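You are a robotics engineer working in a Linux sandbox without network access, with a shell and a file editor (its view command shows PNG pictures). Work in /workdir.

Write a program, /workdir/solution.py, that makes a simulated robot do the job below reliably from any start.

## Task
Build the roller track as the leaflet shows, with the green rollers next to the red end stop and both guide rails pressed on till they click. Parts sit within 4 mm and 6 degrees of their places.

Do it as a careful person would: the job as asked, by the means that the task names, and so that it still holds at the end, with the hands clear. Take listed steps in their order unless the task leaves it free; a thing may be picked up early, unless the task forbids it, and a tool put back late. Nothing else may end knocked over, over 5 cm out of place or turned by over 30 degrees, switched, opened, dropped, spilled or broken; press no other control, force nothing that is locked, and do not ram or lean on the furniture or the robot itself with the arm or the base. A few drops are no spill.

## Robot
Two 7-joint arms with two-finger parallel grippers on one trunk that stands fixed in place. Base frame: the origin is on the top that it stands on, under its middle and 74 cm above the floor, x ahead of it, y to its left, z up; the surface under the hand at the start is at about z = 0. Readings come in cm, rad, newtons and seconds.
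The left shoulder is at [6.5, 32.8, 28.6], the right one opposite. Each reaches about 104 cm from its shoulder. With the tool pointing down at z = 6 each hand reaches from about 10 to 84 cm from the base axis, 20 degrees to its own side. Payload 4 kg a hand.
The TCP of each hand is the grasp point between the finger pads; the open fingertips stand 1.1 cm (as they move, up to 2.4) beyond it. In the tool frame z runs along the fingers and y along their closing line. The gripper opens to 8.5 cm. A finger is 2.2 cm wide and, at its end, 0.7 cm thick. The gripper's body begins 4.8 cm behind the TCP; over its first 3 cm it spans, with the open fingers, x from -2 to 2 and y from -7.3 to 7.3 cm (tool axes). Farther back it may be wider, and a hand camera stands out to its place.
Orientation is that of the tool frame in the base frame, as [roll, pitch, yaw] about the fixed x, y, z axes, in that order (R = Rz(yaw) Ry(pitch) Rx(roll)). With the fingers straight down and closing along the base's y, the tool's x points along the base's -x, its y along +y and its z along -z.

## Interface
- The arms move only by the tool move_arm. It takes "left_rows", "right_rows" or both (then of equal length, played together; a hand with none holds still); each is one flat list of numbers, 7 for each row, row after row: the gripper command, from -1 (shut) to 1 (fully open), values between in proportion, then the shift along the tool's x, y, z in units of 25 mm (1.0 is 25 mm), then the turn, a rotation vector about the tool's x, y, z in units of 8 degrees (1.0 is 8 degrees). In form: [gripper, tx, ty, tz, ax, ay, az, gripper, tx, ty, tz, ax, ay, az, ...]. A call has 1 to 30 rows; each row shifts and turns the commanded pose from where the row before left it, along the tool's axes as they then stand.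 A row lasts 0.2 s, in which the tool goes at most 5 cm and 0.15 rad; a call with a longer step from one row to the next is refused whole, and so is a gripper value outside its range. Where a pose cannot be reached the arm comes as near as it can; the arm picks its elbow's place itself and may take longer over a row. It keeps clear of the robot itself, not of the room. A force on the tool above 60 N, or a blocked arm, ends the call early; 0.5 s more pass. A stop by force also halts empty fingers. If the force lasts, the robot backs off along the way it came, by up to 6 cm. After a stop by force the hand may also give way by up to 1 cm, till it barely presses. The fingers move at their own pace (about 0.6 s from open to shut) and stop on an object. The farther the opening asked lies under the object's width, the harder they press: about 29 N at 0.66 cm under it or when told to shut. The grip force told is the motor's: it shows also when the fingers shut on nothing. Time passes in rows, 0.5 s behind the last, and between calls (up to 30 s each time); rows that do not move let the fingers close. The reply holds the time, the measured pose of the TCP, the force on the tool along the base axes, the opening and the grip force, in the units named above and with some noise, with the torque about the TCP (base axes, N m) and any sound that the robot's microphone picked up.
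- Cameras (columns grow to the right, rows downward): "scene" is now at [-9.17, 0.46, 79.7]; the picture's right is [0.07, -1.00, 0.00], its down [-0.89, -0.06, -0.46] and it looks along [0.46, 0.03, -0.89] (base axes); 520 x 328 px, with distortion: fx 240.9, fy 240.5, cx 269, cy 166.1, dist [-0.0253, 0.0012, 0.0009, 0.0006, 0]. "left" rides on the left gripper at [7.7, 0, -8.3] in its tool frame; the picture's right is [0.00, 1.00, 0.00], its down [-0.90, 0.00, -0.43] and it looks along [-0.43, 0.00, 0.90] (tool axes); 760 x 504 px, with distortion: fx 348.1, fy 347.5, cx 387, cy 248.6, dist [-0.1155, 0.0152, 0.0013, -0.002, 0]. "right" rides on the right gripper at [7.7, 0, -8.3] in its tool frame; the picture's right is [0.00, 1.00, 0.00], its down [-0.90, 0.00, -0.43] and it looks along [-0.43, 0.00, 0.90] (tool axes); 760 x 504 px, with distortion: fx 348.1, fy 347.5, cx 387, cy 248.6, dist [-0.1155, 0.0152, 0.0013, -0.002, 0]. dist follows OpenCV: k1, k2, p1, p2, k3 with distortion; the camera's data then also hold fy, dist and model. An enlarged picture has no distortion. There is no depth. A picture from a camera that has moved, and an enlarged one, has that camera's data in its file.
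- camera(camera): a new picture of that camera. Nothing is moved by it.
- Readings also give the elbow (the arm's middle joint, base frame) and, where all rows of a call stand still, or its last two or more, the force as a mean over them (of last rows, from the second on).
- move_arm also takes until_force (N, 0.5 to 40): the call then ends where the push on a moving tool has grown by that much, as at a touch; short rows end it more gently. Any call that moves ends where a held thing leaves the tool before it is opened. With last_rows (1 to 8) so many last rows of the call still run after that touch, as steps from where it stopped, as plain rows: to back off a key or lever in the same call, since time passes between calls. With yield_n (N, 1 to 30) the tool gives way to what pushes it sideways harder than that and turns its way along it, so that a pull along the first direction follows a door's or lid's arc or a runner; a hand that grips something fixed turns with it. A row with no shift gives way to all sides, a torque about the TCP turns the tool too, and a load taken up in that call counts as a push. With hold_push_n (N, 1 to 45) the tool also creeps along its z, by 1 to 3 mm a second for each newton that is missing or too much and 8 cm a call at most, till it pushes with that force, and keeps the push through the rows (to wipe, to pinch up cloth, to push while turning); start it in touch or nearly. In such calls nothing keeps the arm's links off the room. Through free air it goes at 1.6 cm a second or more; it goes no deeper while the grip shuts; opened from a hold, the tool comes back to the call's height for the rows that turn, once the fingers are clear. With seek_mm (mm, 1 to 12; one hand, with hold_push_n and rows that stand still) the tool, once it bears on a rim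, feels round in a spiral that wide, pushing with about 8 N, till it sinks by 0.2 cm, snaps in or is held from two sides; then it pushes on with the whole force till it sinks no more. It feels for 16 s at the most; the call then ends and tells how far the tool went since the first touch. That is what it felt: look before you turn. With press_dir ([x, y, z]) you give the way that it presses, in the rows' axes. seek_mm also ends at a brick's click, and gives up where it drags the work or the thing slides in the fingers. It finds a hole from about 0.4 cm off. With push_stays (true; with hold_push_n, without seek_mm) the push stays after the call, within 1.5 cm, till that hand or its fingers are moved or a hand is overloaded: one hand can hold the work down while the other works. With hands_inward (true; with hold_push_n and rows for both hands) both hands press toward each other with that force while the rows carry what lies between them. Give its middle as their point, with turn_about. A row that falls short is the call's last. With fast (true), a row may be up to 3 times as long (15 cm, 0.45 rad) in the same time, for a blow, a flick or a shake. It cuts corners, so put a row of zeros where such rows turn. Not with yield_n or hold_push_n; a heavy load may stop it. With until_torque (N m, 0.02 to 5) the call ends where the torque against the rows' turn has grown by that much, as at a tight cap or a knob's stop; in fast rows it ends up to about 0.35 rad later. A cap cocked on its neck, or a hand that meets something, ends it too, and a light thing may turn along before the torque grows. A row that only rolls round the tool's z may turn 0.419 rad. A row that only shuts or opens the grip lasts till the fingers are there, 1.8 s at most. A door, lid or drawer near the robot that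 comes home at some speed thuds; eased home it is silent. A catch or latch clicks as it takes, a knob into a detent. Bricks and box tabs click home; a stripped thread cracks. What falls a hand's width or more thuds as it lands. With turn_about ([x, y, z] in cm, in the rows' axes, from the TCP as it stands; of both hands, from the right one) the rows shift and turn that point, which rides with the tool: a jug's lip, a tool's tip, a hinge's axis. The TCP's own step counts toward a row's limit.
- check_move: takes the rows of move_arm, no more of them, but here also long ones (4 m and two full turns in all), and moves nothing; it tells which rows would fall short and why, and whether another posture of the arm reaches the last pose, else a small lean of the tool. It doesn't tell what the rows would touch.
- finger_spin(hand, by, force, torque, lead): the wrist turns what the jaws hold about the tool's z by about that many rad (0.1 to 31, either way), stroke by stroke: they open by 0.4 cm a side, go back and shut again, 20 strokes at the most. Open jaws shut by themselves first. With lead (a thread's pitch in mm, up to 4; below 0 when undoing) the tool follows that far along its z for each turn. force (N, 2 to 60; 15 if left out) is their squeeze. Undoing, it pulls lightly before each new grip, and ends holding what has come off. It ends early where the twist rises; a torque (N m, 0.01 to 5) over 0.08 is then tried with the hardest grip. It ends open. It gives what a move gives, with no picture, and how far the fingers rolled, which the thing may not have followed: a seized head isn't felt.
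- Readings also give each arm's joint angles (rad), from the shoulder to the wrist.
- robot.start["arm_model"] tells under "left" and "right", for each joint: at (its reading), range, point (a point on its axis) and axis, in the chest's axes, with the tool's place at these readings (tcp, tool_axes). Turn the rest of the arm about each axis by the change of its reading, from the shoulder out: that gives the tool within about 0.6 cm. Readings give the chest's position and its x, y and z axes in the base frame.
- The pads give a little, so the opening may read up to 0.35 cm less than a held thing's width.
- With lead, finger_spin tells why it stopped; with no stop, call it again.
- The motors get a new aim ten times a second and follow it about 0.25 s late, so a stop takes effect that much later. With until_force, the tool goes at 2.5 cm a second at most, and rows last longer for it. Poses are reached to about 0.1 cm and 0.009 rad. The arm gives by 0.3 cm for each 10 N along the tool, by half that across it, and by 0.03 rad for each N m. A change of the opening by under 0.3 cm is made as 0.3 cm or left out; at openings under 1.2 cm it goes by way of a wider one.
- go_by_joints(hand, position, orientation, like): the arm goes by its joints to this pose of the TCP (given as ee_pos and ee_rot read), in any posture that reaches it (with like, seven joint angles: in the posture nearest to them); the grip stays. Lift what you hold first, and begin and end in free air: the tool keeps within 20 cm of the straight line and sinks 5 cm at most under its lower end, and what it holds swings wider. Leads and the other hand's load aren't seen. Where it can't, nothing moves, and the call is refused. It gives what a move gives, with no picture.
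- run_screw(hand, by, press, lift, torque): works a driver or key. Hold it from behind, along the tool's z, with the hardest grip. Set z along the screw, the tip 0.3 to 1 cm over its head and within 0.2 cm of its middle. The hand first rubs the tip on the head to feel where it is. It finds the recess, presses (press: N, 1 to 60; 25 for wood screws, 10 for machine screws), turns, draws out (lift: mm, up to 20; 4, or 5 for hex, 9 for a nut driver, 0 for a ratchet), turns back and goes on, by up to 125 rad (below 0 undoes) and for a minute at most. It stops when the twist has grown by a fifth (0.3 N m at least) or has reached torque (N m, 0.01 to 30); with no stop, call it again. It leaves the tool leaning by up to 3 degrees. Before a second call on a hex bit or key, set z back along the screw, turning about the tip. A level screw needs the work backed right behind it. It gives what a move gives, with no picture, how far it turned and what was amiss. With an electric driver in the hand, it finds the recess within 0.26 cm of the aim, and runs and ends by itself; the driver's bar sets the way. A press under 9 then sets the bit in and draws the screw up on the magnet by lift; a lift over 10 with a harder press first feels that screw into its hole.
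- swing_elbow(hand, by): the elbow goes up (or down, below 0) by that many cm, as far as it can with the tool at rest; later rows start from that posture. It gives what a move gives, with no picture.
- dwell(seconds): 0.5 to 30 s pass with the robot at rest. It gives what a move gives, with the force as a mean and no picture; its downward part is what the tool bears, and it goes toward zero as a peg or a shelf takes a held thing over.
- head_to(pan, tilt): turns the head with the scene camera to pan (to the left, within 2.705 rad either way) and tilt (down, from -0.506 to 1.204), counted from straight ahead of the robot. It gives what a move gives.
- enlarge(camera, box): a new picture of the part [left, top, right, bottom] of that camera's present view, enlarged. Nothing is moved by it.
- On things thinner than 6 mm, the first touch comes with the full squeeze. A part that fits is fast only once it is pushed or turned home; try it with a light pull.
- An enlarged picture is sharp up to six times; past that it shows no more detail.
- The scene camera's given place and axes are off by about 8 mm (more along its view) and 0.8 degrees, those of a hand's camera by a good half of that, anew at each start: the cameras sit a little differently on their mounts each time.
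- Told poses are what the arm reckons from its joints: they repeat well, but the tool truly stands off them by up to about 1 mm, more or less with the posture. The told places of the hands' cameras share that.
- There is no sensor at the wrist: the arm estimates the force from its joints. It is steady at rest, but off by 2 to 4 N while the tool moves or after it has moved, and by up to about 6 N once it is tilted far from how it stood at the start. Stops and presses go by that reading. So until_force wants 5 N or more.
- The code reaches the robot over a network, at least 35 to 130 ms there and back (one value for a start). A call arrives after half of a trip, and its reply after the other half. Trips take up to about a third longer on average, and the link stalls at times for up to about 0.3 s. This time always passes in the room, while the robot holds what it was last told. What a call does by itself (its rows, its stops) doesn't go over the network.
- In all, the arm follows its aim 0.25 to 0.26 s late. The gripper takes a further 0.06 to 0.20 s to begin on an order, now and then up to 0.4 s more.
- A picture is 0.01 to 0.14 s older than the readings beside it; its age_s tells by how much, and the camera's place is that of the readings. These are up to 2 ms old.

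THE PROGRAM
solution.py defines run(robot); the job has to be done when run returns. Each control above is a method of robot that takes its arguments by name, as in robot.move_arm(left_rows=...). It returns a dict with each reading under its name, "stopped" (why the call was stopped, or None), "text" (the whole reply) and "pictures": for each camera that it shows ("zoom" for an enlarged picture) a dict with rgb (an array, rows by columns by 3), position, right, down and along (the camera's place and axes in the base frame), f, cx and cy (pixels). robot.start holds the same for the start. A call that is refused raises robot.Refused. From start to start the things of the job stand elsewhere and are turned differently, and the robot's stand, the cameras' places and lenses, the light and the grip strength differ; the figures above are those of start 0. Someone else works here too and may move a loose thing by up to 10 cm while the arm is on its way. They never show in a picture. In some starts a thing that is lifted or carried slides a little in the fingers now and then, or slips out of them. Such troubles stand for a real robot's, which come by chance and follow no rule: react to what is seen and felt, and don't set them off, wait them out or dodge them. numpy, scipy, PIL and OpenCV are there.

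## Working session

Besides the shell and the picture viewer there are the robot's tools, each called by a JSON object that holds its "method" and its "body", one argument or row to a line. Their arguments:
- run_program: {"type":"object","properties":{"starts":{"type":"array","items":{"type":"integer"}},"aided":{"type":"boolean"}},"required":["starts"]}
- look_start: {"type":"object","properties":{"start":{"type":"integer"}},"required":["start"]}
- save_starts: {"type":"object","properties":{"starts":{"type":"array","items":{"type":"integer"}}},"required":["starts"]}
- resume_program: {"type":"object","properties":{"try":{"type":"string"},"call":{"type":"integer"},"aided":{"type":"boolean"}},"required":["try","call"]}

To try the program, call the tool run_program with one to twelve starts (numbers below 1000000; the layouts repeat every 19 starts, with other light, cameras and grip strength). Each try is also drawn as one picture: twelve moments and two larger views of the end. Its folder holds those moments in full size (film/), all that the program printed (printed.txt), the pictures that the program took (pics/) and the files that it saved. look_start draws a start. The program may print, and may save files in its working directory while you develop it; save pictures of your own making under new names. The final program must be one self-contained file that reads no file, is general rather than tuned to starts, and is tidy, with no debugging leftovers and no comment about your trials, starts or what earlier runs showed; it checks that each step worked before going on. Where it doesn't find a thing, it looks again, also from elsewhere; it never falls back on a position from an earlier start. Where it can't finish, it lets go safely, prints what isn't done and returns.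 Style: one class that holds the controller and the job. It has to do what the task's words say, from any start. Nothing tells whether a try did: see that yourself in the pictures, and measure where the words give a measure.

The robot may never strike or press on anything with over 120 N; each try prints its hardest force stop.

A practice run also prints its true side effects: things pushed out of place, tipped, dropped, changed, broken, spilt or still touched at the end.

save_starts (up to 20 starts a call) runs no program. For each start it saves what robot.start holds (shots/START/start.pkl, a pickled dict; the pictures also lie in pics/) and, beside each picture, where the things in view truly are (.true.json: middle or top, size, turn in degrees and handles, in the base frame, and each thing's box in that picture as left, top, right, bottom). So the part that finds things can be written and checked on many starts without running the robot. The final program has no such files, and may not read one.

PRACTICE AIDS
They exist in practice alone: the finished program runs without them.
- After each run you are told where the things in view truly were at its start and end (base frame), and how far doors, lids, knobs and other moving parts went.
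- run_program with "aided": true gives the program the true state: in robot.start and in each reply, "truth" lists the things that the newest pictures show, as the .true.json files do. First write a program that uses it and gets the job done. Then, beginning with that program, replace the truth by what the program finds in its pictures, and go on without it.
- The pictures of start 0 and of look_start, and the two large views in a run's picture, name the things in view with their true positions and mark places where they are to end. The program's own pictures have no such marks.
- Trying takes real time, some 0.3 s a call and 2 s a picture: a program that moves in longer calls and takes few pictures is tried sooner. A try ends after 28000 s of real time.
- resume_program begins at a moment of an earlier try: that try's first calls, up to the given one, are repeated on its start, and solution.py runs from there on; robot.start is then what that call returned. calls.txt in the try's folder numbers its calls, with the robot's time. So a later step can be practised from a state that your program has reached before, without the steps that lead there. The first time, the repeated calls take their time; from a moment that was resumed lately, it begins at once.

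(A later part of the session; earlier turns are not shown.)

```bash
cd /workdir; sed -n 420,900p dev/core.py
```

```text
        self.mount = dict(self.told_mount)
        self.board = {}         # the board's tone, as each camera shows it
        self.frame = {}         # the frame's pose, as each hand measures it
        self.loose = []         # (kind, pose) of the parts last seen lying about
        self.fitted = {}        # step number -> (kind, pose in the frame's axes)
        self.clicked = set()    # the steps whose rail has clicked
        self.held = None        # the hand, kind, stance and pose in the tool's axes of the part in the fingers
        self.foot = np.zeros(3)     # where the underside of the part last held was
        self.bad_grips = []     # the poses of the tool in which a part was not got hold of
        self.misses = []        # the places at which a part was expected and not found
        self.trouble = None     # the y of the working hand at the last setback
        self.parked = set()

    # ------------------------------------------------------------------ motion

    def call(self, control, **arguments):
        self.state = getattr(self.robot, control)(**arguments)
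        self.heard += re.findall(r'heard: (.*)', self.state['text'])

    def tool(self, hand):
        """The measured pose of a hand's TCP."""
        roll, pitch, yaw = np.degrees(self.state[hand + '_ee_rot'])
        return pose(self.state[hand + '_ee_pos'], yaw, pitch, roll)

    def move(self, hand, target, step=4.0, rest=0, **options):
        """Moves straight to target and rests there for some rows; gives why it was stopped, or None."""
        start = self.aim[hand]
        shift, turn = start[:3, :3].T @ (target[:3, 3] - start[:3, 3]), turn_between(start, target)
        count = int(max(1, np.ceil(norm(shift) / step), np.ceil(norm(turn) / 0.13)))
        grip = 2 * self.opening[hand] / FULL_OPENING - 1
        rows = [[grip, *Rotation.from_rotvec(-turn * row / count).apply(shift) / count / 2.5,
                 *turn / count / np.radians(8)] for row in range(count)] + [[grip] + [0] * 6] * rest
        for first in range(0, len(rows), 30):
            self.call('move_arm', **{hand + '_rows': np.ravel(rows[first:first + 30]).tolist()}, **options)
            if 'out of reach' in self.state['text']:
                self.aim[hand] = self.tool(hand)
                return 'out of reach'
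            if self.state['stopped']:
                self.aim[hand] = self.tool(hand)
                if norm(turn) < 1e-6:
                    self.aim[hand][:3, :3] = start[:3, :3]
                return self.state['stopped']
        self.aim[hand] = target
        return None

    def go(self, hand, target, **options):
        """A move that has to arrive."""
        stopped = self.move(hand, target, **options)
        if stopped:
            raise RuntimeError(f'the {hand} hand was stopped: {stopped}')

    def set_opening(self, hand, opening):
        self.opening[hand] = opening
        self.move(hand, self.aim[hand])

    def settle(self, hand, target, point=(0, 0, 0)):
        """Goes to target and corrects what the arm misses by, at a point of the tool."""
        point = np.array(point, float)
        self.go(hand, target)
        for _ in range(4):
            tool = self.tool(hand)
            turn = turn_between(tool, target)
            miss = carry(target, point) - carry(tool, point)
            if norm(turn) > 0.011 or abs(turn[2]) > 0.0055 or norm(miss) > 0.3:
                self.aim[hand] = tool
                self.go(hand, target)
            elif norm(miss[:2]) > 0.06:
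                self.go(hand, pose(miss) @ self.aim[hand])
            else:
                return
        if norm(self.tool(hand)[:3, 3] - target[:3, 3]) > 0.5:
            raise RuntimeError(f'the {hand} hand does not reach its pose')

    def lift(self, hand, height):
        """Up till the TCP is at least this high: straight or, where the arm cannot, toward the middle."""
        if self.aim[hand][2, 3] < height - 0.1:
            target = raised(self.aim[hand], height - self.aim[hand][2, 3])
            stopped = self.move(hand, target)
            if stopped == 'out of reach':
                stopped = self.move(hand, pose(np.clip(MEETING - target[:3, 3], -3, 3) * [1, 1, 0]) @ target)
            if stopped:
                raise RuntimeError(f'the {hand} hand was stopped: {stopped}')

    def lower(self, hand, depth, step=0.4):
        """Straight down, ending at a touch; gives whether it touched."""
        return bool(self.move(hand, raised(self.aim[hand], -depth), step=step, until_force=TOUCH))

    def swing_to(self, hand, target):
        """Goes to target by the joints, and ends with the elbow up."""
        yaw, pitch, roll = Rotation.from_matrix(target[:3, :3]).as_euler('ZYX')
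        self.call('go_by_joints', hand=hand, position=target[:3, 3].tolist(), orientation=[roll, pitch, yaw],
                  like=np.radians(posture(hand, target)).tolist())
        self.aim[hand] = self.tool(hand) if self.state['stopped'] else target
        if self.state['stopped']:
            raise RuntimeError(f'the {hand} hand was stopped: {self.state["stopped"]}')

    def roll_to(self, hand, target):
        """Goes straight to a near pose of another tilt, in stages that keep the elbow up."""
        start = self.aim[hand]
        turn = turn_between(start, target)
        count = int(norm(turn) / 0.35) + 1
        for share in np.arange(1, count + 1) / count:
            shift = share * (target[:3, 3] - start[:3, 3])
            self.swing_to(hand, pose(shift) @ start @ twist(np.r_[0, 0, 0, share * turn]))

    def unroll(self, hand, shift=(0, 0, 0)):
        """Turns a hand that is rolled to point sideways till it points down, and shifts it meanwhile."""
        tool = self.aim[hand]
        if abs(tool[2, 1]) > 0.5:
            self.roll_to(hand, pose(shift) @ tool @ pose(roll=np.degrees(np.arctan2(tool[2, 1], -tool[2, 2]))))

    def travel(self, hand, target):
        """Goes through free air in short stages, the wrist turning the way that is open to it."""
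        self.unroll(hand)
        start = self.aim[hand]
        change = posture(hand, target) - posture(hand, start)
        swing = -SIDE[hand] * (change[0] + change[6])
        swing += wrap(heading(target) - heading(start) - swing)
        shift = target[:3, 3] - start[:3, 3]
        level = pose(yaw=-heading(start)) @ start
        lean = turn_between(level, pose(yaw=-heading(target)) @ target)
        count = int(max(1, np.ceil(norm(shift) / 16), np.ceil(abs(swing) / 100)))
        for share in np.arange(1, count + 1) / count:
            stage = pose(yaw=heading(start) + share * swing) @ level @ twist(np.r_[0, 0, 0, share * lean])
            stage[:3, 3] = start[:3, 3] + share * shift
            try:
                self.swing_to(hand, stage)
            except self.robot.Refused:
                self.go(hand, stage)

    def raise_elbows(self):
        """Brings both arms, from whatever posture, to the one with the elbow up, and out of the head's view."""
        for hand in HANDS:
            self.lift(hand, 28)
            self.call('swing_elbow', hand=hand, by=25)
            bearing = -SIDE[hand] * posture(hand, self.aim[hand])[0]
            self.swing_to(hand, pose(self.aim[hand][:3, 3], bearing + 60 * SIDE[hand]) @ DOWN)
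            self.park(hand)

    def park(self, hand):
        if hand not in self.parked:
            self.lift(hand, TRANSIT + 3)
            self.travel(hand, pose((40, 44 * SIDE[hand], 26), 90 * SIDE[hand]) @ DOWN)
            self.parked.add(hand)

    def visit(self, hand, target):
        """Takes an empty hand over everything to target, with the other hand out of the way."""
        self.park(other_than(hand))
        self.parked.discard(hand)
        self.lift(hand, TRANSIT)
        self.travel(hand, raised(target, max(TRANSIT - target[2, 3], 0)))
        if target[2, 3] < TRANSIT and self.move(hand, target, step=1.0, until_force=TOUCH + 3):
            raise RuntimeError(f'something is in the way of the {hand} hand')

    # ------------------------------------------------------------------ vision

    @staticmethod
    def camera_pose(picture):
        result = pose(picture['position'])
        axes = np.array([picture['right'], picture['down'], picture['along']], float).T
        result[:3, :3] = Rotation.from_matrix(axes).as_matrix()
        return result

    def make_view(self, picture, camera):
        image = cv2.GaussianBlur(picture['rgb'].astype(np.float32), (0, 0), 0.7)
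        view = SimpleNamespace(
            camera=camera, image=image, pose=self.camera_pose(picture),
            dist=np.array(picture.get('dist', np.zeros(5))),
            focal=np.array([picture['f'], picture.get('fy', picture['f'])]),
            centre=np.array([picture['cx'], picture['cy']]) - 0.5,
            clear=np.zeros(image.shape[:2], np.float32))
        view.clear[4:-4, 4:-4] = 1
        if camera in HANDS:
            view.tool = self.tool(camera)
            view.pose = view.tool @ self.mount[camera]
            for hull in gripper_hulls(self.state[camera + '_opening']):
                corners = project(view, carry(inv(self.mount[camera]), hull))
                cv2.fillConvexPoly(view.clear, cv2.convexHull(np.round(corners).astype(np.int32)), 0)
        view.field = edge_field(image) * view.clear[..., None]
        tone = tones(image)
        if camera not in self.board:
            self.board[camera] = self.board_tone(view, tone)
        view.colour = colour_maps(tone, typical(tone, self.board[camera]))
        return view

    @staticmethod
    def board_tone(view, tone):
        """The tone of the brown board in a wide view: the warmest one that covers much of the work place."""
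        plane = np.stack(np.broadcast_arrays(*np.ogrid[18:48:0.4, -36:36:0.4], BOARD_THICKNESS), -1)
        pixels = project(view, carry(inv(view.pose), plane))
        samples = sample(tone, pixels)[sample(view.clear, pixels) > 0.99]
        if len(samples) < 1000:
            raise RuntimeError(f'the {view.camera} camera does not see the work place')
        by_warmth = samples[np.argsort(coolness(samples))]
        return typical(samples, np.median(by_warmth[len(samples) // 5:2 * len(samples) // 5], axis=0))

    def look(self, camera):
        return self.make_view(self.robot.camera(camera=camera)['pictures'][camera], camera)

    @staticmethod
    def detect(view, kind, height, around=(38, 0), span=(34, 66), least=0.36):
        """Rough poses of the parts of a kind that lie with their middle at a height, best first."""
        cell = 0.3
        xs, ys = (np.arange(mid - reach, mid + reach, cell) for mid, reach in zip(around, span))
        plane = np.stack(np.broadcast_arrays(xs[:, None], ys[None], height), -1)
        pixels = project(view, carry(inv(view.pose), plane))
        plan = sample((view.colour[kind] - 0.5) * view.clear, pixels)
        length, width = HALF[kind][:2]
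        ticks = np.arange(-int((length + 4) / cell), int((length + 4) / cell) + 1) * cell
        best, best_yaw = np.full(plan.shape, -1.0), np.zeros(plan.shape)
        for yaw in np.arange(0, 180, 2.0 if length > 10 else 5.0):
            cos, sin = np.cos(np.radians(yaw)), np.sin(np.radians(yaw))
            u = np.abs(ticks[:, None] * cos + ticks[None] * sin) - length
            v = np.abs(ticks[None] * cos - ticks[:, None] * sin) - width
            outside = np.maximum(u, v)
            body, rim = outside < 0, (outside > 0.7) & (outside < 1.7)
            if kind == 'frame':
                body &= (u > -2.4) | (v > -1.4)
                rim = (outside > 1.5) & (outside < 3) | (u < -4) & (v < -3) & (v > -4.5)
            kernel = (body / body.sum() - rim / rim.sum()).astype(np.float32)
            score = cv2.filter2D(plan, -1, kernel, borderType=cv2.BORDER_CONSTANT)
            best_yaw[score > best] = yaw
            best = np.maximum(best, score)
        found = []
        while best.max() > least and len(found) < 8:
            i, j = np.unravel_index(best.argmax(), best.shape)
            found.append(pose((xs[i], ys[j], height), best_yaw[i, j]))
            nearby = np.abs(carry(inv(found[-1]), plane))
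            best[(nearby[..., 0] < length + 3) & (nearby[..., 1] < width + 1.5)] = -1
        return found

    @staticmethod
    def visible_edges(view, kind, local, covers):
        """The edges in sight of a part at the pose local in the camera's axes, with their normals."""
        edges = edges_of(kind, inv(local)[:3, 3])
        points = carry(local, edges[:, :3])
        pixels = project(view, points)
        along = project(view, carry(local, edges[:, :3] + 0.02 * edges[:, 3:])) - pixels
        length = norm(along, axis=1)
        seen = (points[:, 2] > 1) & (length > 0.02) & (sample(view.clear, pixels[None])[0] > 0.99)
        for other, place in covers:
            into = inv(place) @ view.pose
            seen &= ~hidden(into[:3, 3], carry(into, points), solids(other) * 1.03)
        return edges[seen], (along[seen] / length[seen, None])[:, ::-1] * [1, -1]

    def scan(self, views, kind, place, ranges, covers=(), about=None):
        """The pose near place whose edges match best; ranges maps a twist's axis to (reach, step)."""
        about = levelled(place) if about is None else about
        axes = [np.arange(-round(reach / step), round(reach / step) + 1) * step
                for reach, step in (ranges.get(axis, (0, 1)) for axis in range(6))]
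        grid = np.array(list(itertools.product(*axes)), float)
        turns = Rotation.from_rotvec(-grid[:, 3:]).as_matrix()
        score = -1e-3 * norm(grid, axis=1)
        for view in views:
            edges, normals = self.visible_edges(view, kind, inv(view.pose) @ place, covers)
            if len(edges) < 10:
                continue
            doubled = np.stack([normals[:, 0] ** 2 - normals[:, 1] ** 2, 2 * normals.prod(1)], 1)
            for first in range(0, len(grid), SCAN_BATCH):
                batch = slice(first, first + SCAN_BATCH)
                points = carry(inv(about) @ place, edges[:, :3]) @ turns[batch] + grid[batch, None, :3]
                pixels = project(view, carry(inv(view.pose) @ about, points).astype(np.float32))
                score[batch] += (sample(view.field, pixels) * doubled).sum((1, 2))
        return twisted(place, about, grid[score.argmax()])

    def adjust(self, terms, spread, radii, start=0.0):
        """Fits unknowns of a given prior spread to the edges in the pictures.

        A term is (view, kind, covers, a function from the unknowns to the part's pose in the
        camera's axes). Gives the unknowns and the share of the edges that match at the end:
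        that of the lengthwise or that of the crosswise edges, whichever is less. For a roller,
        whose round outline is often faint, the better of the two counts a little as well.
        """
        values, prior, share = np.zeros(len(spread)) + start, 1 / np.square(spread), 0.0
        for radius in radii:
            matches, hits, lengthwise = [], [], []
            for view, kind, covers, local in terms:
                edges, normals = self.visible_edges(view, kind, local(values), covers)
                if len(edges) < 10:
                    continue
                points = edges[:, :3]
                pixels = project(view, carry(local(values), points))
                shift, strength = find_edges(view.image, pixels, normals, radius)
                matches.append((view, local, points, pixels + shift[:, None] * normals,
                                normals * ramp(strength, 2, 8)[:, None]))
                hits += list((np.abs(shift) < 1.2) & (strength > 3.5))
                lengthwise += list(np.abs(edges[:, 3]) > 0.999)
            if not matches:
                return values, 0.0

            def misses(trial):
                return np.concatenate([((project(view, carry(local(trial), points)) - targets) * weights).sum(1)
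                                       for view, local, points, targets, weights in matches])

            for _ in range(2):
                error = misses(values)
                slopes = np.array([(misses(values + step) - error) / 1e-5 for step in 1e-5 * np.eye(len(values))])
                weighted = slopes / (1 + (3 * error / radius) ** 2)
                values = values - np.linalg.solve(weighted @ slopes.T + np.diag(prior),
                                                  weighted @ error + prior * values)
            worse, better = sorted(np.sum(hits & group) / max(group.sum(), 14)
                                   for group in (np.array(lengthwise), ~np.array(lengthwise)))
            share = worse + (0.3 * (better - worse) if kind in ROLLERS else 0)
        return values, share

    def fit(self, views, kind, place, spread, covers=(), radii=(4, 3, 2, 1.5), about=None):
        """A part's pose refined on its edges, and the share of them that match."""
        about = levelled(place) if about is None else about

        def local(values, view):
            return inv(view.pose) @ twisted(place, about, values)

        values, share = self.adjust([(view, kind, covers, partial(local, view=view)) for view in views], spread, radii)
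        return twisted(place, about, values), share

    @staticmethod
    def colour_share(view, kind, place):
        """How much of a part's upper side has the part's colour, of what is in sight."""
        across = np.cross(place[:3, 0], (0, 0, 1)) * HALF[kind][1]
        top = spine(kind, place) + [0, 0, 0.6 * np.abs(place[2, 1:3]) @ HALF[kind][1:]]
        pixels = project(view, carry(inv(view.pose), np.array([top + side * across for side in (-0.7, 0, 0.7)])))
        clear = sample(view.clear, pixels)
        return (sample(view.colour[kind], pixels) * clear).sum() / max(clear.sum(), 12)

    def covers(self, hand, frame=False):
        """The fitted parts, and the frame if asked, as things that can hide an edge."""
        things = [(kind, self.frame[hand] @ seat) for kind, seat in self.fitted.values()]
        return things + [('frame', self.frame[hand])] * frame

    def convincing(self, views, kind, place, share):
        return share > LIKELY and max(self.colour_share(view, kind, place) for view in views) > 0.35

    # ------------------------------------------------------------------ finding things

    def find_frame(self):
        """The frame's rough pose, from the head's camera."""
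        for pan, tilt in ((0, 1.05), (0.5, 1.0), (-0.5, 1.0), (0, 0.8)):
            self.call('head_to', pan=pan, tilt=tilt)
            self.board.pop('scene', None)
            found = self.detect(self.look('scene'), 'frame', BOARD_THICKNESS + SLOT_FLOOR)
            if found:
                return raised(found[0], -SLOT_FLOOR)
        raise RuntimeError('the frame is not to be seen')

    def calibrate(self, hand, rough):
        """Measures the frame, and how the hand's camera sits on its mount, from several sides."""
        views = []
        self.board.pop(hand, None)
        bearing = -SIDE[hand] * posture(hand, pose(rough[:3, 3]) @ DOWN)[0]
        for turn, height in ((70, 21), (70, 14), (160, 14), (250, 14), (250, 21)):
            self.visit(hand, pose(rough[:3, 3] + [0, 0, height], bearing + SIDE[hand] * turn) @ DOWN)
            views.append(self.look(hand))
        self.mount[hand], self.frame[hand] = self.solve_mount(hand, views, rough)

    def solve_mount(self, hand, views, rough):
        """The camera's pose on the tool and the frame's pose that agree with all the views."""
        glimpses = [self.glimpse_frame(view, raised(place, -SLOT_FLOOR), 4.5) for view in (views[0], views[-1])
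                    for place in self.detect(view, 'frame', rough[2, 3] + SLOT_FLOOR, rough[:2, 3], (10, 10), 0.1)[:1]]
        if not glimpses:
            raise RuntimeError(f'the {hand} camera does not find the frame')
        first = max(glimpses, key=lambda glimpse: glimpse[1])[0]
        glimpses = [self.glimpse_frame(view, first, 1.8) for view in views]
        corners = np.array(list(itertools.product((-10, 10), (-7, 7), (3,))))
        spread = np.array([0.4, 0.4, 0.6, 0.01, 0.01, 0.01, 1, 1, 0.01, 0.002, 0.002, 0.03])
        fits = []
        for turn in EITHER_WAY:
            level = pose((*first[:2, 3], rough[2, 3]), heading(first)) @ turn

            def local(values, view):
                return inv(view.tool @ self.told_mount[hand] @ twist(values[:6])) @ level @ twist(values[6:])

            def misses(values):
                seen = [(carry(local(values, view), corners) - carry(inv(view.pose) @ place @ turn, corners)) * share
                        for view, (place, share) in zip(views, glimpses)]
                return np.r_[np.ravel(seen), 0.05 * values / spread]

            start = least_squares(misses, np.zeros(12), loss='soft_l1', f_scale=0.1, x_scale=spread).x
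            values, share = self.adjust([(view, 'frame', (), partial(local, view=view)) for view in views],
                                        spread, (6, 4, 3, 2, 1.5), start)
            fits.append((share, self.told_mount[hand] @ twist(values[:6]), level @ twist(values[6:])))
        share, mount, frame = max(fits, key=lambda fit: fit[0])
        if share < 0.55:
            raise RuntimeError(f'the {hand} camera does not measure the frame well')
        return mount, frame

    def glimpse_frame(self, view, place, reach):
        """The frame's pose in one picture, and the share of its edges that match."""
        ranges = {0: (reach, 0.3), 1: (1.8, 0.2), 2: (0.8, 0.8), 5: (reach / 60, 0.0175)}
        place = self.scan([view], 'frame', place, ranges)
        return self.fit([view], 'frame', place, (1, 1, 1, 0.03, 0.03, 0.1), radii=(8, 6, 4, 3, 2))

    def trace(self, views, kind, place, reach):
        """A part that lies near place, only shifted and turned, and the share of its edges that match."""
        covers = self.covers(views[0].camera, frame=True)
        along = {0: (1.6 * reach, 0.15)}
        starts = [self.scan(views, kind, place, ranges, covers)
                  for ranges in (along, {**along, 1: (reach, 0.12), 5: (0.06 * reach, 0.012)})]
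        return max((self.fit(views, kind, start, (1, 1, 0.05, 0.003, 0.003, 0.1), covers) for start in starts),
                   key=lambda fit: fit[1])

    def trace_fallen(self, views, kind, rough):
        """Poses, with their shares, of a part seen at rough that may lie on things, tilted or on its side."""
        hand, eye, length = views[0].camera, views[0].pose[:3, 3], HALF[kind][0]
        covers, floor = self.covers(hand, frame=True), self.frame[hand][2, 3]
        ray = (rough[:3, 3] - eye) / (rough[2, 3] - eye[2])
        for roll, height, rise in itertools.product((0,) if kind in ROLLERS else (0, 90, 45, -45),
                                                    (1.4, 3, 4.6, 6.2), (0, -2, 2, -4.5, 4.5)):
            place = lying(eye + ray * (floor + height - eye[2]), rough[:3, 0] + ray * rise / length, roll)
            if place[2, 3] - half_height(kind, place) < floor - 1.2:
                continue
            place = self.scan(views[:1], kind, place, {0: (3, 0.2), 1: (1.2, 0.15), 5: (0.09, 0.015)}, covers)
            place = self.scan(views, kind, place, {0: (1, 0.2), 2: (1.2, 0.2), 4: (1.2 / length, 0.2 / length)},
                              covers, facing(place, eye))
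            askew = roll % 90 != 0
            place, share = self.fit(views, kind, place, (1, 1, 1.5, 0.3 if askew else 0.003, 0.2, 0.2), covers,
                                    (5, 4, 3, 2, 1.5), lying(place[:3, 3], place[:3, 0]))
            sunk = floor - place[2, 3] + half_height(kind, place)
            if sunk < BOARD_THICKNESS + 0.5 and not runs_through(kind, place, covers):
                yield place, share - 0.05 - 0.07 * (askew or kind in ROLLERS) - 0.15 * (sunk > 0.4)

    def survey(self, y, fallen=None):
        """Looks at a strip of the work place from two sides and notes the parts that lie there.

        Parts of the kind fallen are also sought in other positions than level on the board.
        """
        hand = 'left' if y > self.frame['left'][1, 3] - 5 else 'right'
        floor, views = self.frame[hand][2, 3], []
        for x, aside in ((27, -3), (39, 3)):
            self.visit(hand, pose((x, np.clip(y, -45, 40) + aside, 21), 90 * SIDE[hand]) @ DOWN)
            if self.opening[hand] < FULL_OPENING:
                self.set_opening(hand, FULL_OPENING)
            views.append(self.look(hand))
        self.loose = [(kind, place) for kind, place in self.loose if abs(place[1, 3] - y) > 8]
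        for kind in filter(self.needed, NAME):
            fits = [self.trace(views, kind, rough, 1.5) for view in views
                    for rough in self.detect(view, kind, floor + HALF[kind][2], (33, y), (22, 22))
                    if not self.by_leaflet(rough)]
            self.adopt(views, kind, [fit for fit in fits if kind != fallen or fit[1] > CLEAR])
            if kind == fallen:
                sightings = [(pair, rough) for pair in (views, views[::-1])
                             for rough in self.detect(pair[0], kind, floor + 3, (33, y), (22, 22), 0.15)]
                for pair, rough in sightings:
                    if self.lacking(kind) > 0 and not (self.by_leaflet(rough) or self.known(pair[0], kind, rough)):
                        fits += self.trace_fallen(pair, kind, rough)
                        self.adopt(views, kind, [fit for fit in fits if fit[1] > CLEAR])
                self.adopt(views, kind, fits)

    def adopt(self, views, kind, fits):
        """Notes the parts that fits show, the best first.

        Left out are a fit that runs through a better one and a weak fit at a place where nothing was found before.
        """
        hand = views[0].camera
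        for place, share in sorted(fits, key=lambda fit: -fit[1]):
            clash = runs_through(kind, place, self.loose + self.covers(hand))
            disproved = share < CLEAR and any(norm(spot - place[:3, 3]) < 1.5 for spot in self.misses)
            if self.lacking(kind) > 0 and not (clash or disproved) and self.convincing(views, kind, place, share):
                self.note(hand, kind, place)

    def by_leaflet(self, place):
        """Whether a place lies behind the frame, where the leaflet leans and shows drawn parts."""
        ahead, aside = place[:2, 3] - self.frame['left'][:2, 3]
        return ahead > HALF['frame'][0] + 1.5 and abs(aside) < 32

    def known(self, view, kind, rough):
        """Whether what a picture shows at rough is a part of the kind that has been noted before."""
        eye = view.pose[:3, 3]
        sight = carry(pose(eye), np.outer(np.linspace(0.7, 1.3, 60), rough[:3, 3] - eye))
        return any(inside(kind, place, sight).any() and abs(place[:3, 0] @ rough[:3, 0]) > 0.8
                   for other, place in self.loose + self.covers(view.camera) if other == kind)

    def note(self, hand, kind, place):
        """Takes note of a part, as fitted if it lies in a seat of its kind."""
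        place = lying(place[:3, 3], place[:3, 0]) if kind in ROLLERS else toppled_from(self.foot, place)
        self.forget(place)
        for step, (other, seat) in enumerate(STEPS):
            if other == kind and place[2, 2] > 0.95 and any(self.in_seat(hand, kind, place @ turn, seat)
                                                            for turn in EITHER_WAY):
                self.fitted[step] = (kind, seat)
                return
        self.loose.append((kind, place))
```

```bash
cd /workdir; sed -n 900,1360p dev/core.py
```

```text
        self.loose.append((kind, place))

    def forget(self, place):
        self.loose = [(kind, other) for kind, other in self.loose if norm(other[:3, 3] - place[:3, 3]) > 1.2]

    def needed(self, kind):
        return sum(other == kind and step not in self.fitted for step, (other, _) in enumerate(STEPS))

    def lacking(self, kind):
        """How many more parts of a kind the track needs than are known to lie about."""
        return self.needed(kind) - sum(other == kind for other, _ in self.loose)

    def hints(self):
        """The y of each part that the head's camera suggests and that is lacking."""
        for hand in HANDS:
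            self.park(hand)
        view, frame = self.look('scene'), self.frame['left']
        for kind in NAME:
            for hint in self.detect(view, kind, frame[2, 3] + HALF[kind][2])[:self.needed(kind) + 2]:
                on_frame = (np.abs(carry(inv(frame), hint[:3, 3])[:2]) < np.add(HALF['frame'][:2], 2)).all()
                known = any(other == kind and norm(place[:3, 3] - hint[:3, 3]) < 4.5 for other, place in self.loose)
                if self.lacking(kind) > 0 and not (on_frame or known or self.by_leaflet(hint)):
                    yield hint[1, 3]

    def search(self, kind):
        """Looks for the parts of a kind: where there was trouble, where there are hints, then all over."""
        if self.trouble is not None:
            for y in (self.trouble, self.trouble + 9, self.trouble - 9):
                if self.lacking(kind) > 0:
                    self.survey(y, fallen=kind)
            self.trouble = None
        if self.lacking(kind) > 0:
            for y in self.hints():
                self.survey(y)
        for y in (36, 22, 8, -6, -20, -34):
            if self.lacking(kind) > 0:
                self.survey(y, fallen=kind)
        if self.lacking(kind) >= max(self.needed(kind), 1):
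            if not self.misses:
                raise LookupError(f'no loose {NAME[kind]} is to be found')
            self.misses.clear()
            raise RuntimeError(f'no loose {NAME[kind]} is clearly to be seen')

    # ------------------------------------------------------------------ handling parts

    def crowding(self, hand, place, tool, opening):
        """How much of the hand would be in the way of the other things or of the arms' bases."""
        points = carry(tool, gripper_points(opening))
        blocked = points[:, 2] < min(self.frame[hand][2, 3], place[2, 3] - 0.6)
        blocked |= norm(np.abs(points[:, :2]) - SHOULDER[:2], axis=1) < 8.5
        for other, where in self.loose + self.covers(hand, frame=True):
            if other == 'frame' or norm(where[:3, 3] - place[:3, 3]) > 1.2:
                blocked |= inside(other, where, points)
        return blocked.sum()

    def grips(self, kind):
        """Every way to take hold of a loose part of a kind, with a cost for being unusual."""
        rolls, stances = ((0, 25, -25), [UPRIGHT]) if kind in ROLLERS else ((0,), [UPRIGHT, *ON_SIDE.values()])
        for where, turn, roll, stance in itertools.product(
                [place for other, place in self.loose if other == kind], EITHER_WAY, rolls, stances):
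            place = where @ turn @ pose(roll=roll)
            upward = place @ stance
            if upward[2, 2] < 0.5:
                continue
            fallen = where[2, 3] > self.frame['left'][2, 3] + HALF[kind][2] + 0.4
            cost = 30 * (stance is not UPRIGHT) + 40 * abs(upward[2, 1]) - 45 * fallen
            alongs, above, leans = (GRIP if stance is UPRIGHT else SIDE_GRIP)[kind]
            choices = [(along, lean, False, 4 * leans.index(lean) + 3 * alongs.index(along))
                       for along in alongs for lean in leans]
            choices += [(along, lean, True, abs(lean) / 4) for along, lean in FAR_GRIPS.get(kind, ())]
            for (along, lean, far, rank), play in itertools.product(choices, (1.4, 0.6)):
                yield SimpleNamespace(kind=kind, place=place, stance=stance, opening=width_of(kind, stance) + play,
                                      grip=stance @ pose((along, 0, above), pitch=lean) @ DOWN, far=far,
                                      cost=cost + rank - 2 * play)

    def plan(self, kind, seat):
        """The easiest way to bring a part to a seat; a way with no seat only moves the part to a better spot."""
        ways = []
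        for way in self.grips(kind):
            tool = way.place @ way.grip
            crowding = self.crowding('left', way.place, tool, way.opening)
            way.cost += 25 * (crowding > 0) + crowding
            way.cost += sum(10 + 10 * (norm(turn_between(tried, tool)) < 0.1) for tried in self.bad_grips
                            if norm(tried[:3, 3] - tool[:3, 3]) < 0.8)
            for hand in [hand for hand in HANDS if strain(hand, tool) < 100]:
                cost = (way.cost + strain(hand, tool) + 3 * (hand in self.parked)
                        + 12 * (SIDE[hand] * (way.place[1, 3] - self.frame[hand][1, 3]) < 0))
                ways.append((cost + 24, way, hand, None))
                for turn in () if way.far or way.stance is ON_SIDE[other_than(hand)] else EITHER_WAY:
                    goal = self.frame[hand] @ seat @ turn @ inv(way.stance) @ way.grip
                    swing = abs(wrap(heading(goal) - heading(tool)))
                    ways.append((cost + strain(hand, goal) + swing / 45, way, hand, seat @ turn))
        if not ways:
            self.loose = [(other, place) for other, place in self.loose if other != kind]
            raise RuntimeError(f'the {NAME[kind]} lies out of reach')
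        _, way, way.hand, way.seat = min(ways, key=lambda entry: entry[0])
        return way

    def still_there(self, hand, kind, place, reach):
        """The pose of the part that the hand is about to take; clear edges will do where glare hides its colour."""
        views = [self.look(hand)]
        seen, share = self.trace(views, kind, place, reach)
        if share < CLEAR and not self.convincing(views, kind, seen, share + 0.05):
            self.misses.append(place[:3, 3])
            raise RuntimeError(f'the {NAME[kind]} is not where it was')
        return seen

    def take(self, way):
        """Picks up a part as planned and lifts it over everything."""
        hand, kind, place = way.hand, way.kind, way.place
        hover = way.stance @ raised(inv(way.stance) @ way.grip, 7.5)
        self.forget(place)
        self.bad_grips.append(place @ way.grip)
        self.visit(hand, place @ hover)
        self.set_opening(hand, way.opening)
        place = self.still_there(hand, kind, place, 1.0)
        self.settle(hand, place @ hover)
        self.move(hand, self.aim[hand] @ inv(hover) @ way.grip, step=0.5, until_force=TOUCH)
        place = self.still_there(hand, kind, place, 0.5)
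        if norm((inv(self.tool(hand)) @ place @ way.grip)[:3, 3]) > 0.45:
            self.nudge(kind, place, way.opening)
            raise RuntimeError(f'the fingers do not get round the {NAME[kind]}')
        self.grasp(hand, kind, place, way.stance)
        self.bad_grips.pop()
        self.lift(hand, self.tool(hand)[2, 3] + self.skyline(kind) - place[2, 3] + half_height(kind, place))
        self.measure_held()

    def nudge(self, kind, place, opening):
        """Moves a part with the shut fingertips toward the side that has more room.

        A roller is rolled from above; a block is pushed askew at one end, which swings that end out.
        """
        ways = []
        for hand, turn, side in itertools.product(HANDS, EITHER_WAY, (-1, 1)):
            level = levelled(place) @ turn
            if kind in ROLLERS:
                tip, stroke = (0, -0.3 * side, HALF[kind][1] - 1), (0, 3 * side, -0.2)
            else:
                end = -HALF[kind][0] * (inv(level) @ place @ turn)[:3, 0]
                tip, stroke = end - (1.8, 0, 0.4), (2.8, 2.3 * side, 0)
            tool = raised(level @ pose(tip) @ DOWN, fingertip(0))
            cost = (self.crowding(hand, place, level @ pose((0, 2 * side, 1.5)) @ DOWN, opening)
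                    + 5 * self.crowding(hand, place, tool, 0) + strain(hand, tool) + 5 * (hand in self.parked)
                    + 30 * self.by_leaflet(tool))
            ways.append((cost, hand, tool, level[:3, :3] @ stroke))
        _, hand, tool, stroke = min(ways, key=lambda way: way[0])
        self.visit(hand, raised(tool, 7))
        self.set_opening(hand, 0.0)
        self.lower(hand, 7)
        self.move(hand, pose(stroke) @ self.aim[hand], step=0.5, until_force=2 * TOUCH)

    def skyline(self, kind):
        """The height at which a carried part's underside passes over everything."""
        floor = self.frame['left'][2, 3]
        tops = [place[2, 3] + half_height(other, place) for other, place in self.loose + self.covers('left')]
        return max(tops + [floor + PIN_TOP]) + 0.4 + 0.1 * HALF[kind][0]

    def grasp(self, hand, kind, place, stance):
        """Shuts the fingers on a part, which squares it between them."""
        self.set_opening(hand, 0.0)
        local = inv(self.tool(hand)) @ place @ stance
        squared = pose(local[:3, 3] * [1, 0, 1], pitch=np.degrees(np.arctan2(-local[2, 0], local[0, 0])))
        self.held = SimpleNamespace(hand=hand, kind=kind, stance=stance, place=squared @ inv(stance))
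        self.check_grip()

    def check_grip(self):
        held = self.held
        if abs(self.state[held.hand + '_opening'] - width_of(held.kind, held.stance) + 0.1) > 0.35:
            self.held = None
            raise RuntimeError(f'the {NAME[held.kind]} is not in the fingers')
        self.foot = (self.tool(held.hand) @ held.place @ pose((0, 0, -HALF[held.kind][2])))[:3, 3]

    def measure_held(self):
        """Measures how the part sits in the fingers, where it may have slid; gives the picture."""
        self.check_grip()
        held = self.held
        view = self.look(held.hand)
        slipped = {0: (2.0, 0.1), 2: (1.2, 0.2), 4: (0.28, 0.0175)}
        fine = {0: (0.2, 0.1), 1: (0.2, 0.05), 2: (0.3, 0.1), 4: (0.03, 0.01)}
        fits = []
        for ranges in ({}, slipped):
            place = self.scan([view], held.kind, view.tool @ held.place, ranges, about=view.tool)
            place = self.scan([view], held.kind, place, fine, about=view.tool)
            fits.append(self.fit([view], held.kind, place, (2, 0.1, 2, 0.005, 0.5, 0.01), about=view.tool))
        place, share = fits[int(fits[1][1] > fits[0][1] + 0.02)]
        if share < 0.6:
            raise RuntimeError(f'it is not clear how the {NAME[held.kind]} sits in the fingers')
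        held.place = inv(view.tool) @ place
        return view

    def refit_frame(self, view):
        """Measures the frame anew, and seeks it in the picture if it is not where it was."""
        hand, old = view.camera, self.frame[view.camera]
        held = [(self.held.kind, view.tool @ self.held.place)] if self.held else []

        def covers(frame):
            return [(kind, frame @ seat) for kind, seat in self.fitted.values()] + held

        def measure(frame):
            spread = (0.3, 0.3, 0.05, 0.001, 0.001, 0.01)
            return self.fit([view], 'frame', frame, spread, covers(frame), radii=(5, 3, 2, 1.5))

        frame, share = measure(old)
        if share > 0.4:
            self.frame[hand] = frame
            return
        for rough in self.detect(view, 'frame', old[2, 3] + SLOT_FLOOR, old[:2, 3], (13, 13), 0.1)[:1]:
            rough = pose((*rough[:2, 3], old[2, 3]), heading(old) + wrap(heading(rough) - heading(old), 180))
            ranges = {0: (4.5, 0.2), 1: (1.8, 0.2), 5: (0.07, 0.0175)}
            frame, share = measure(self.scan([view], 'frame', rough, ranges, covers(rough)))
            if share > 0.55:
                self.frame = {key: frame @ inv(old) @ place for key, place in self.frame.items()}

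    def misfit(self, hand, kind, place, seat):
        """How far the ends of a part lie beside and above their places."""
        ends = np.outer((-1, 1), (HOLE_AT.get(kind, AXLE_END), 0, 0))
        offsets = carry(place, ends) - carry(self.frame[hand] @ seat, ends)
        return norm(offsets[:, :2], axis=1).max(), offsets[:, 2].max()

    def in_seat(self, hand, kind, place, seat):
        beside, above = self.misfit(hand, kind, place, seat)
        return beside < 0.5 and above < 0.85

    def carry_over(self, place, height=0.0):
        """Carries the held part over everything till it hangs above a place, by at least this height."""
        held = self.held
        now = self.tool(held.hand) @ held.place
        skyline = self.skyline(held.kind)
        self.lift(held.hand, self.tool(held.hand)[2, 3] + skyline - now[2, 3] + half_height(held.kind, now) - 0.3)
        height = max(height, skyline - place[2, 3] + HALF[held.kind][2])
        self.park(other_than(held.hand))
        self.travel(held.hand, raised(place, height) @ inv(held.place))

    def insert(self, seat):
        """Carries the held part over its seat and lowers it in."""
        held = self.held
        hand, kind = held.hand, held.kind
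        hover = ENTRY[kind] + 0.7

        def over_seat():
            return raised(self.frame[hand] @ seat, hover) @ inv(held.place)

        self.carry_over(self.frame[hand] @ seat, hover + 1)
        self.refit_frame(self.measure_held())
        for shift in ((0, 0), (0, 0), (0.12, 0), (-0.12, 0), (0, 0.12), (0, -0.12)):
            for _ in range(4):
                target = over_seat()
                if norm(target[:2, 3] - self.aim[hand][:2, 3]) > 2.5:
                    self.carry_over(self.frame[hand] @ seat, hover + 1)
                self.settle(hand, pose((*shift, 0)) @ target, held.place[:3, 3])
                self.refit_frame(self.measure_held())
                if self.misfit(hand, kind, raised(target @ held.place, -hover), seat)[0] < 0.08:
                    break
            self.lower(hand, hover + 0.6, step=0.25)
            self.refit_frame(self.measure_held())
            beside, above = self.misfit(hand, kind, self.tool(hand) @ held.place, seat)
            if beside < 0.4 and above < 1.15:
                return
            self.lift(hand, over_seat()[2, 3])
        raise RuntimeError(f'the {NAME[kind]} does not go into its seat')

    def let_go(self):
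        held, self.held = self.held, None
        self.set_opening(held.hand, width_of(held.kind, held.stance) + 0.7)
        self.lift(held.hand, TRANSIT)

    def is_seated(self, view, kind, seat):
        """Whether a picture shows a part of the kind in a seat."""
        hand = view.camera
        covers = [(other, place) for other, place in self.covers(hand)
                  if norm(place[:3, 3] - (self.frame[hand] @ seat)[:3, 3]) > 0.1]
        fits = []
        for ranges in ({0: (0.2, 0.1), 1: (0.3, 0.1)},
                       {0: (0.4, 0.2), 1: (0.9, 0.15), 2: (1.5, 0.5), 4: (0.1, 0.1), 5: (0.1, 0.025)}):
            place = self.scan([view], kind, self.frame[hand] @ seat, ranges, covers)
            fits.append(self.fit([view], kind, place, (0.3, 0.3, 0.2, 0.005, 0.02, 0.02), covers))
        place, share = fits[int(fits[1][1] > fits[0][1] + 0.12)]
        return self.convincing([view], kind, place, share + 0.05) and self.in_seat(hand, kind, place, seat)

    def put_down(self):
        """Sets the held part down, as it lies in the fingers, where there is room beside the frame."""
        held = self.held
        hand, kind, frame = held.hand, held.kind, self.frame[held.hand]
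        laid = raised(inv(held.stance), half_height(kind, held.stance))
        play = 0.8 * (HALF['frame'][0] - HALF[kind][0])

        def drawback(place):
            room = min([5.5] + [cdist(spine(kind, place), spine(*other)).min() for other in self.loose])
            return strain(hand, place @ inv(held.place)) + abs(place[1, 3]) / 3 - 10 * room

        spots = itertools.product((0, -play, play), (-22, -18, -14, 14, 18, 22), EITHER_WAY)
        place = min((frame @ pose((x, y, 0)) @ turn @ laid for x, y, turn in spots), key=drawback)
        try:
            self.carry_over(place)
        except RuntimeError as problem:
            print('Setback:', problem)
        self.check_grip()
        self.lower(hand, self.tool(hand)[2, 3] - frame[2, 3])
        place = self.tool(hand) @ held.place
        self.let_go()
        self.note(hand, kind, place)

    def hand_over(self):
        """Passes the held part to the other hand, turned by a quarter about its length."""
        held = self.held
        giver, taker, kind = held.hand, other_than(held.hand), held.kind
        stance, table = (ON_SIDE[taker], SIDE_GRIP) if held.stance is UPRIGHT else (UPRIGHT, GRIP)
        self.carry_over(pose(MEETING) @ ABOUT_FACE @ inv(held.stance))
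        given = pose(MEETING, roll=-90 * SIDE[giver]) @ ABOUT_FACE @ inv(held.stance)
        self.roll_to(giver, given @ inv(held.place))
        self.measure_held()
        place = (self.frame[taker] @ inv(self.frame[giver]) @ self.tool(giver) @ held.place
                 @ inv(given) @ pose(MEETING))
        grip = place @ pose((TAKEOVER_AT[kind], 0, table[kind][1])) @ DOWN
        self.set_opening(taker, width_of(kind, stance) + 2)
        self.parked.discard(taker)
        self.travel(taker, raised(grip, 8))
        self.settle(taker, raised(grip, 6))
        self.go(taker, grip, step=0.5, until_force=TOUCH + 3)
        self.grasp(taker, kind, place @ inv(stance), stance)
        self.set_opening(giver, width_of(kind, held.stance) + 1.5)
        self.swing_to(giver, self.aim[giver] @ pose((0, 0, -6)))
        self.unroll(giver, (0, 18 * SIDE[giver], 4))
        self.park(giver)
        self.measure_held()

    # ------------------------------------------------------------------ the job

    def fit_part(self, step):
        """Brings a step's part to its seat; a part that lies badly is only moved to a better spot, or stood up."""
        kind, seat = STEPS[step]
        way = self.plan(kind, seat)
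        self.take(way)
        if way.seat is None:
            self.put_down()
        elif way.stance is not UPRIGHT:
            self.hand_over()
            self.put_down()
        else:
            self.insert(way.seat)
            self.let_go()
            if not self.is_seated(self.look(way.hand), kind, seat):
                raise RuntimeError(f'the {NAME[kind]} is not in its seat')
            self.fitted[step] = (kind, seat)

    def press_rail(self, step):
        """Presses on a rail's middle with shut fingers till it clicks."""
        tips = pose((0, 0, HALF['rail'][2] + fingertip(0))) @ DOWN
        _, hand, top = min(((strain(hand, top) + 5 * (hand in self.parked), hand, top) for hand in HANDS
                            for top in (self.frame[hand] @ STEPS[step][1] @ turn @ tips for turn in EITHER_WAY)),
                           key=lambda way: way[0])
        self.visit(hand, raised(top, 5))
        self.set_opening(hand, 0.0)
        for depth in (1.8, 2.3):
            self.settle(hand, raised(top, 1.5))
            self.heard.clear()
            self.lower(hand, 2.0, step=0.25)
            if self.tool(hand)[2, 3] > top[2, 3] + 0.45:
                del self.fitted[step]
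                raise RuntimeError('the guide rail stands on a pin')
            self.move(hand, raised(self.aim[hand], -depth), step=0.25, rest=4)
            self.lift(hand, top[2, 3] + 1.5)
            if any('snap' in sound or 'click' in sound for sound in self.heard):
                self.clicked.add(step)
                self.lift(hand, TRANSIT)
                return
        self.turn_over(step)
        raise RuntimeError('the guide rail did not click and has been turned over')

    def turn_over(self, step):
        """Takes a rail off its pins and lays it aside the other way up: it clicks only one way."""
        kind, seat = self.fitted.pop(step)
        self.loose = [(other, place) for other, place in self.loose if other != kind]
        self.loose.append((kind, self.frame['left'] @ seat))
        self.take(self.plan(kind, seat))
        self.hand_over()
        self.hand_over()
        self.put_down()

    def recover(self):
        """Empties the fingers and gets the hands clear of the work."""
        if self.held:
            self.check_grip()
            self.put_down()
        for hand in HANDS:
            if self.opening[hand] == 0 and self.state[hand + '_opening'] > 0.3:
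                self.set_opening(hand, min(self.state[hand + '_opening'] + 0.8, FULL_OPENING))
            self.lift(hand, TRANSIT)

    def attempt(self, action, *arguments, tries=8):
        """Does something, and tries it anew after a setback."""
        for number in range(tries):
            try:
                if number:
                    self.recover()
                return action(*arguments)
            except (RuntimeError, ValueError, self.robot.Refused) as problem:
                print('Setback:', problem)
                for hand in set(HANDS) - self.parked:
                    self.trouble = self.tool(hand)[1, 3]
        raise LookupError('it has been tried too often')

    def do_step(self, step):
        """Does what is still missing of one of the leaflet's steps."""
        kind = STEPS[step][0]
        for _ in range(3):
            if step not in self.fitted:
                self.search(kind)
            if step not in self.fitted:
                self.fit_part(step)
        if step not in self.fitted:
            raise RuntimeError(f'the {NAME[kind]} keeps lying badly')
        if kind == 'rail' and step not in self.clicked:
            self.press_rail(step)

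    def inspect(self):
        """Looks the track over, from both sides if in doubt, and forgets the parts that are not in their seats."""
        doubtful = set(self.fitted)
        for hand in HANDS[::-1]:
            if doubtful:
                self.visit(hand, pose(self.frame[hand][:3, 3] + [0, 0, 21], 90 * SIDE[hand]) @ DOWN)
                self.set_opening(hand, FULL_OPENING)
                view = self.look(hand)
                self.refit_frame(view)
                doubtful = {step for step in doubtful if not self.is_seated(view, *self.fitted[step])}
        for step in doubtful:
            del self.fitted[step]
            self.trouble = self.frame['left'][1, 3]

    def build(self):
        """Measures the frame, then goes through the steps, with a check before the rails and one at the end."""
        self.attempt(self.raise_elbows, tries=2)
        rough = self.attempt(self.find_frame, tries=2)
        for hand in HANDS:
            self.attempt(self.calibrate, hand, rough, tries=3)
        self.trouble = None
        before_rails = sum(kind != 'rail' for kind, _ in STEPS)
        for count in (before_rails, len(STEPS)):
            for step in range(count):
                self.attempt(self.do_step, step)
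            self.attempt(self.inspect, tries=2)

    def withdraw(self):
        self.recover()
        for hand in HANDS:
            self.park(hand)

    def run(self):
        """Does the job. A RuntimeError is a setback that is worth another try, a LookupError a dead end."""
        for action in (self.build, partial(self.attempt, self.withdraw, tries=3)):
            try:
                action()
            except LookupError as problem:
                print('Giving up:', problem)
        missing = [f'{NAME[kind]} of step {step + 1}' for step, (kind, _) in enumerate(STEPS)
                   if step not in self.fitted or kind == 'rail' and step not in self.clicked]
        print('Not done: ' + ', '.join(missing) if missing else 'The roller track is built.')


def run(robot):
    RollerTrackJob(robot).run()
```

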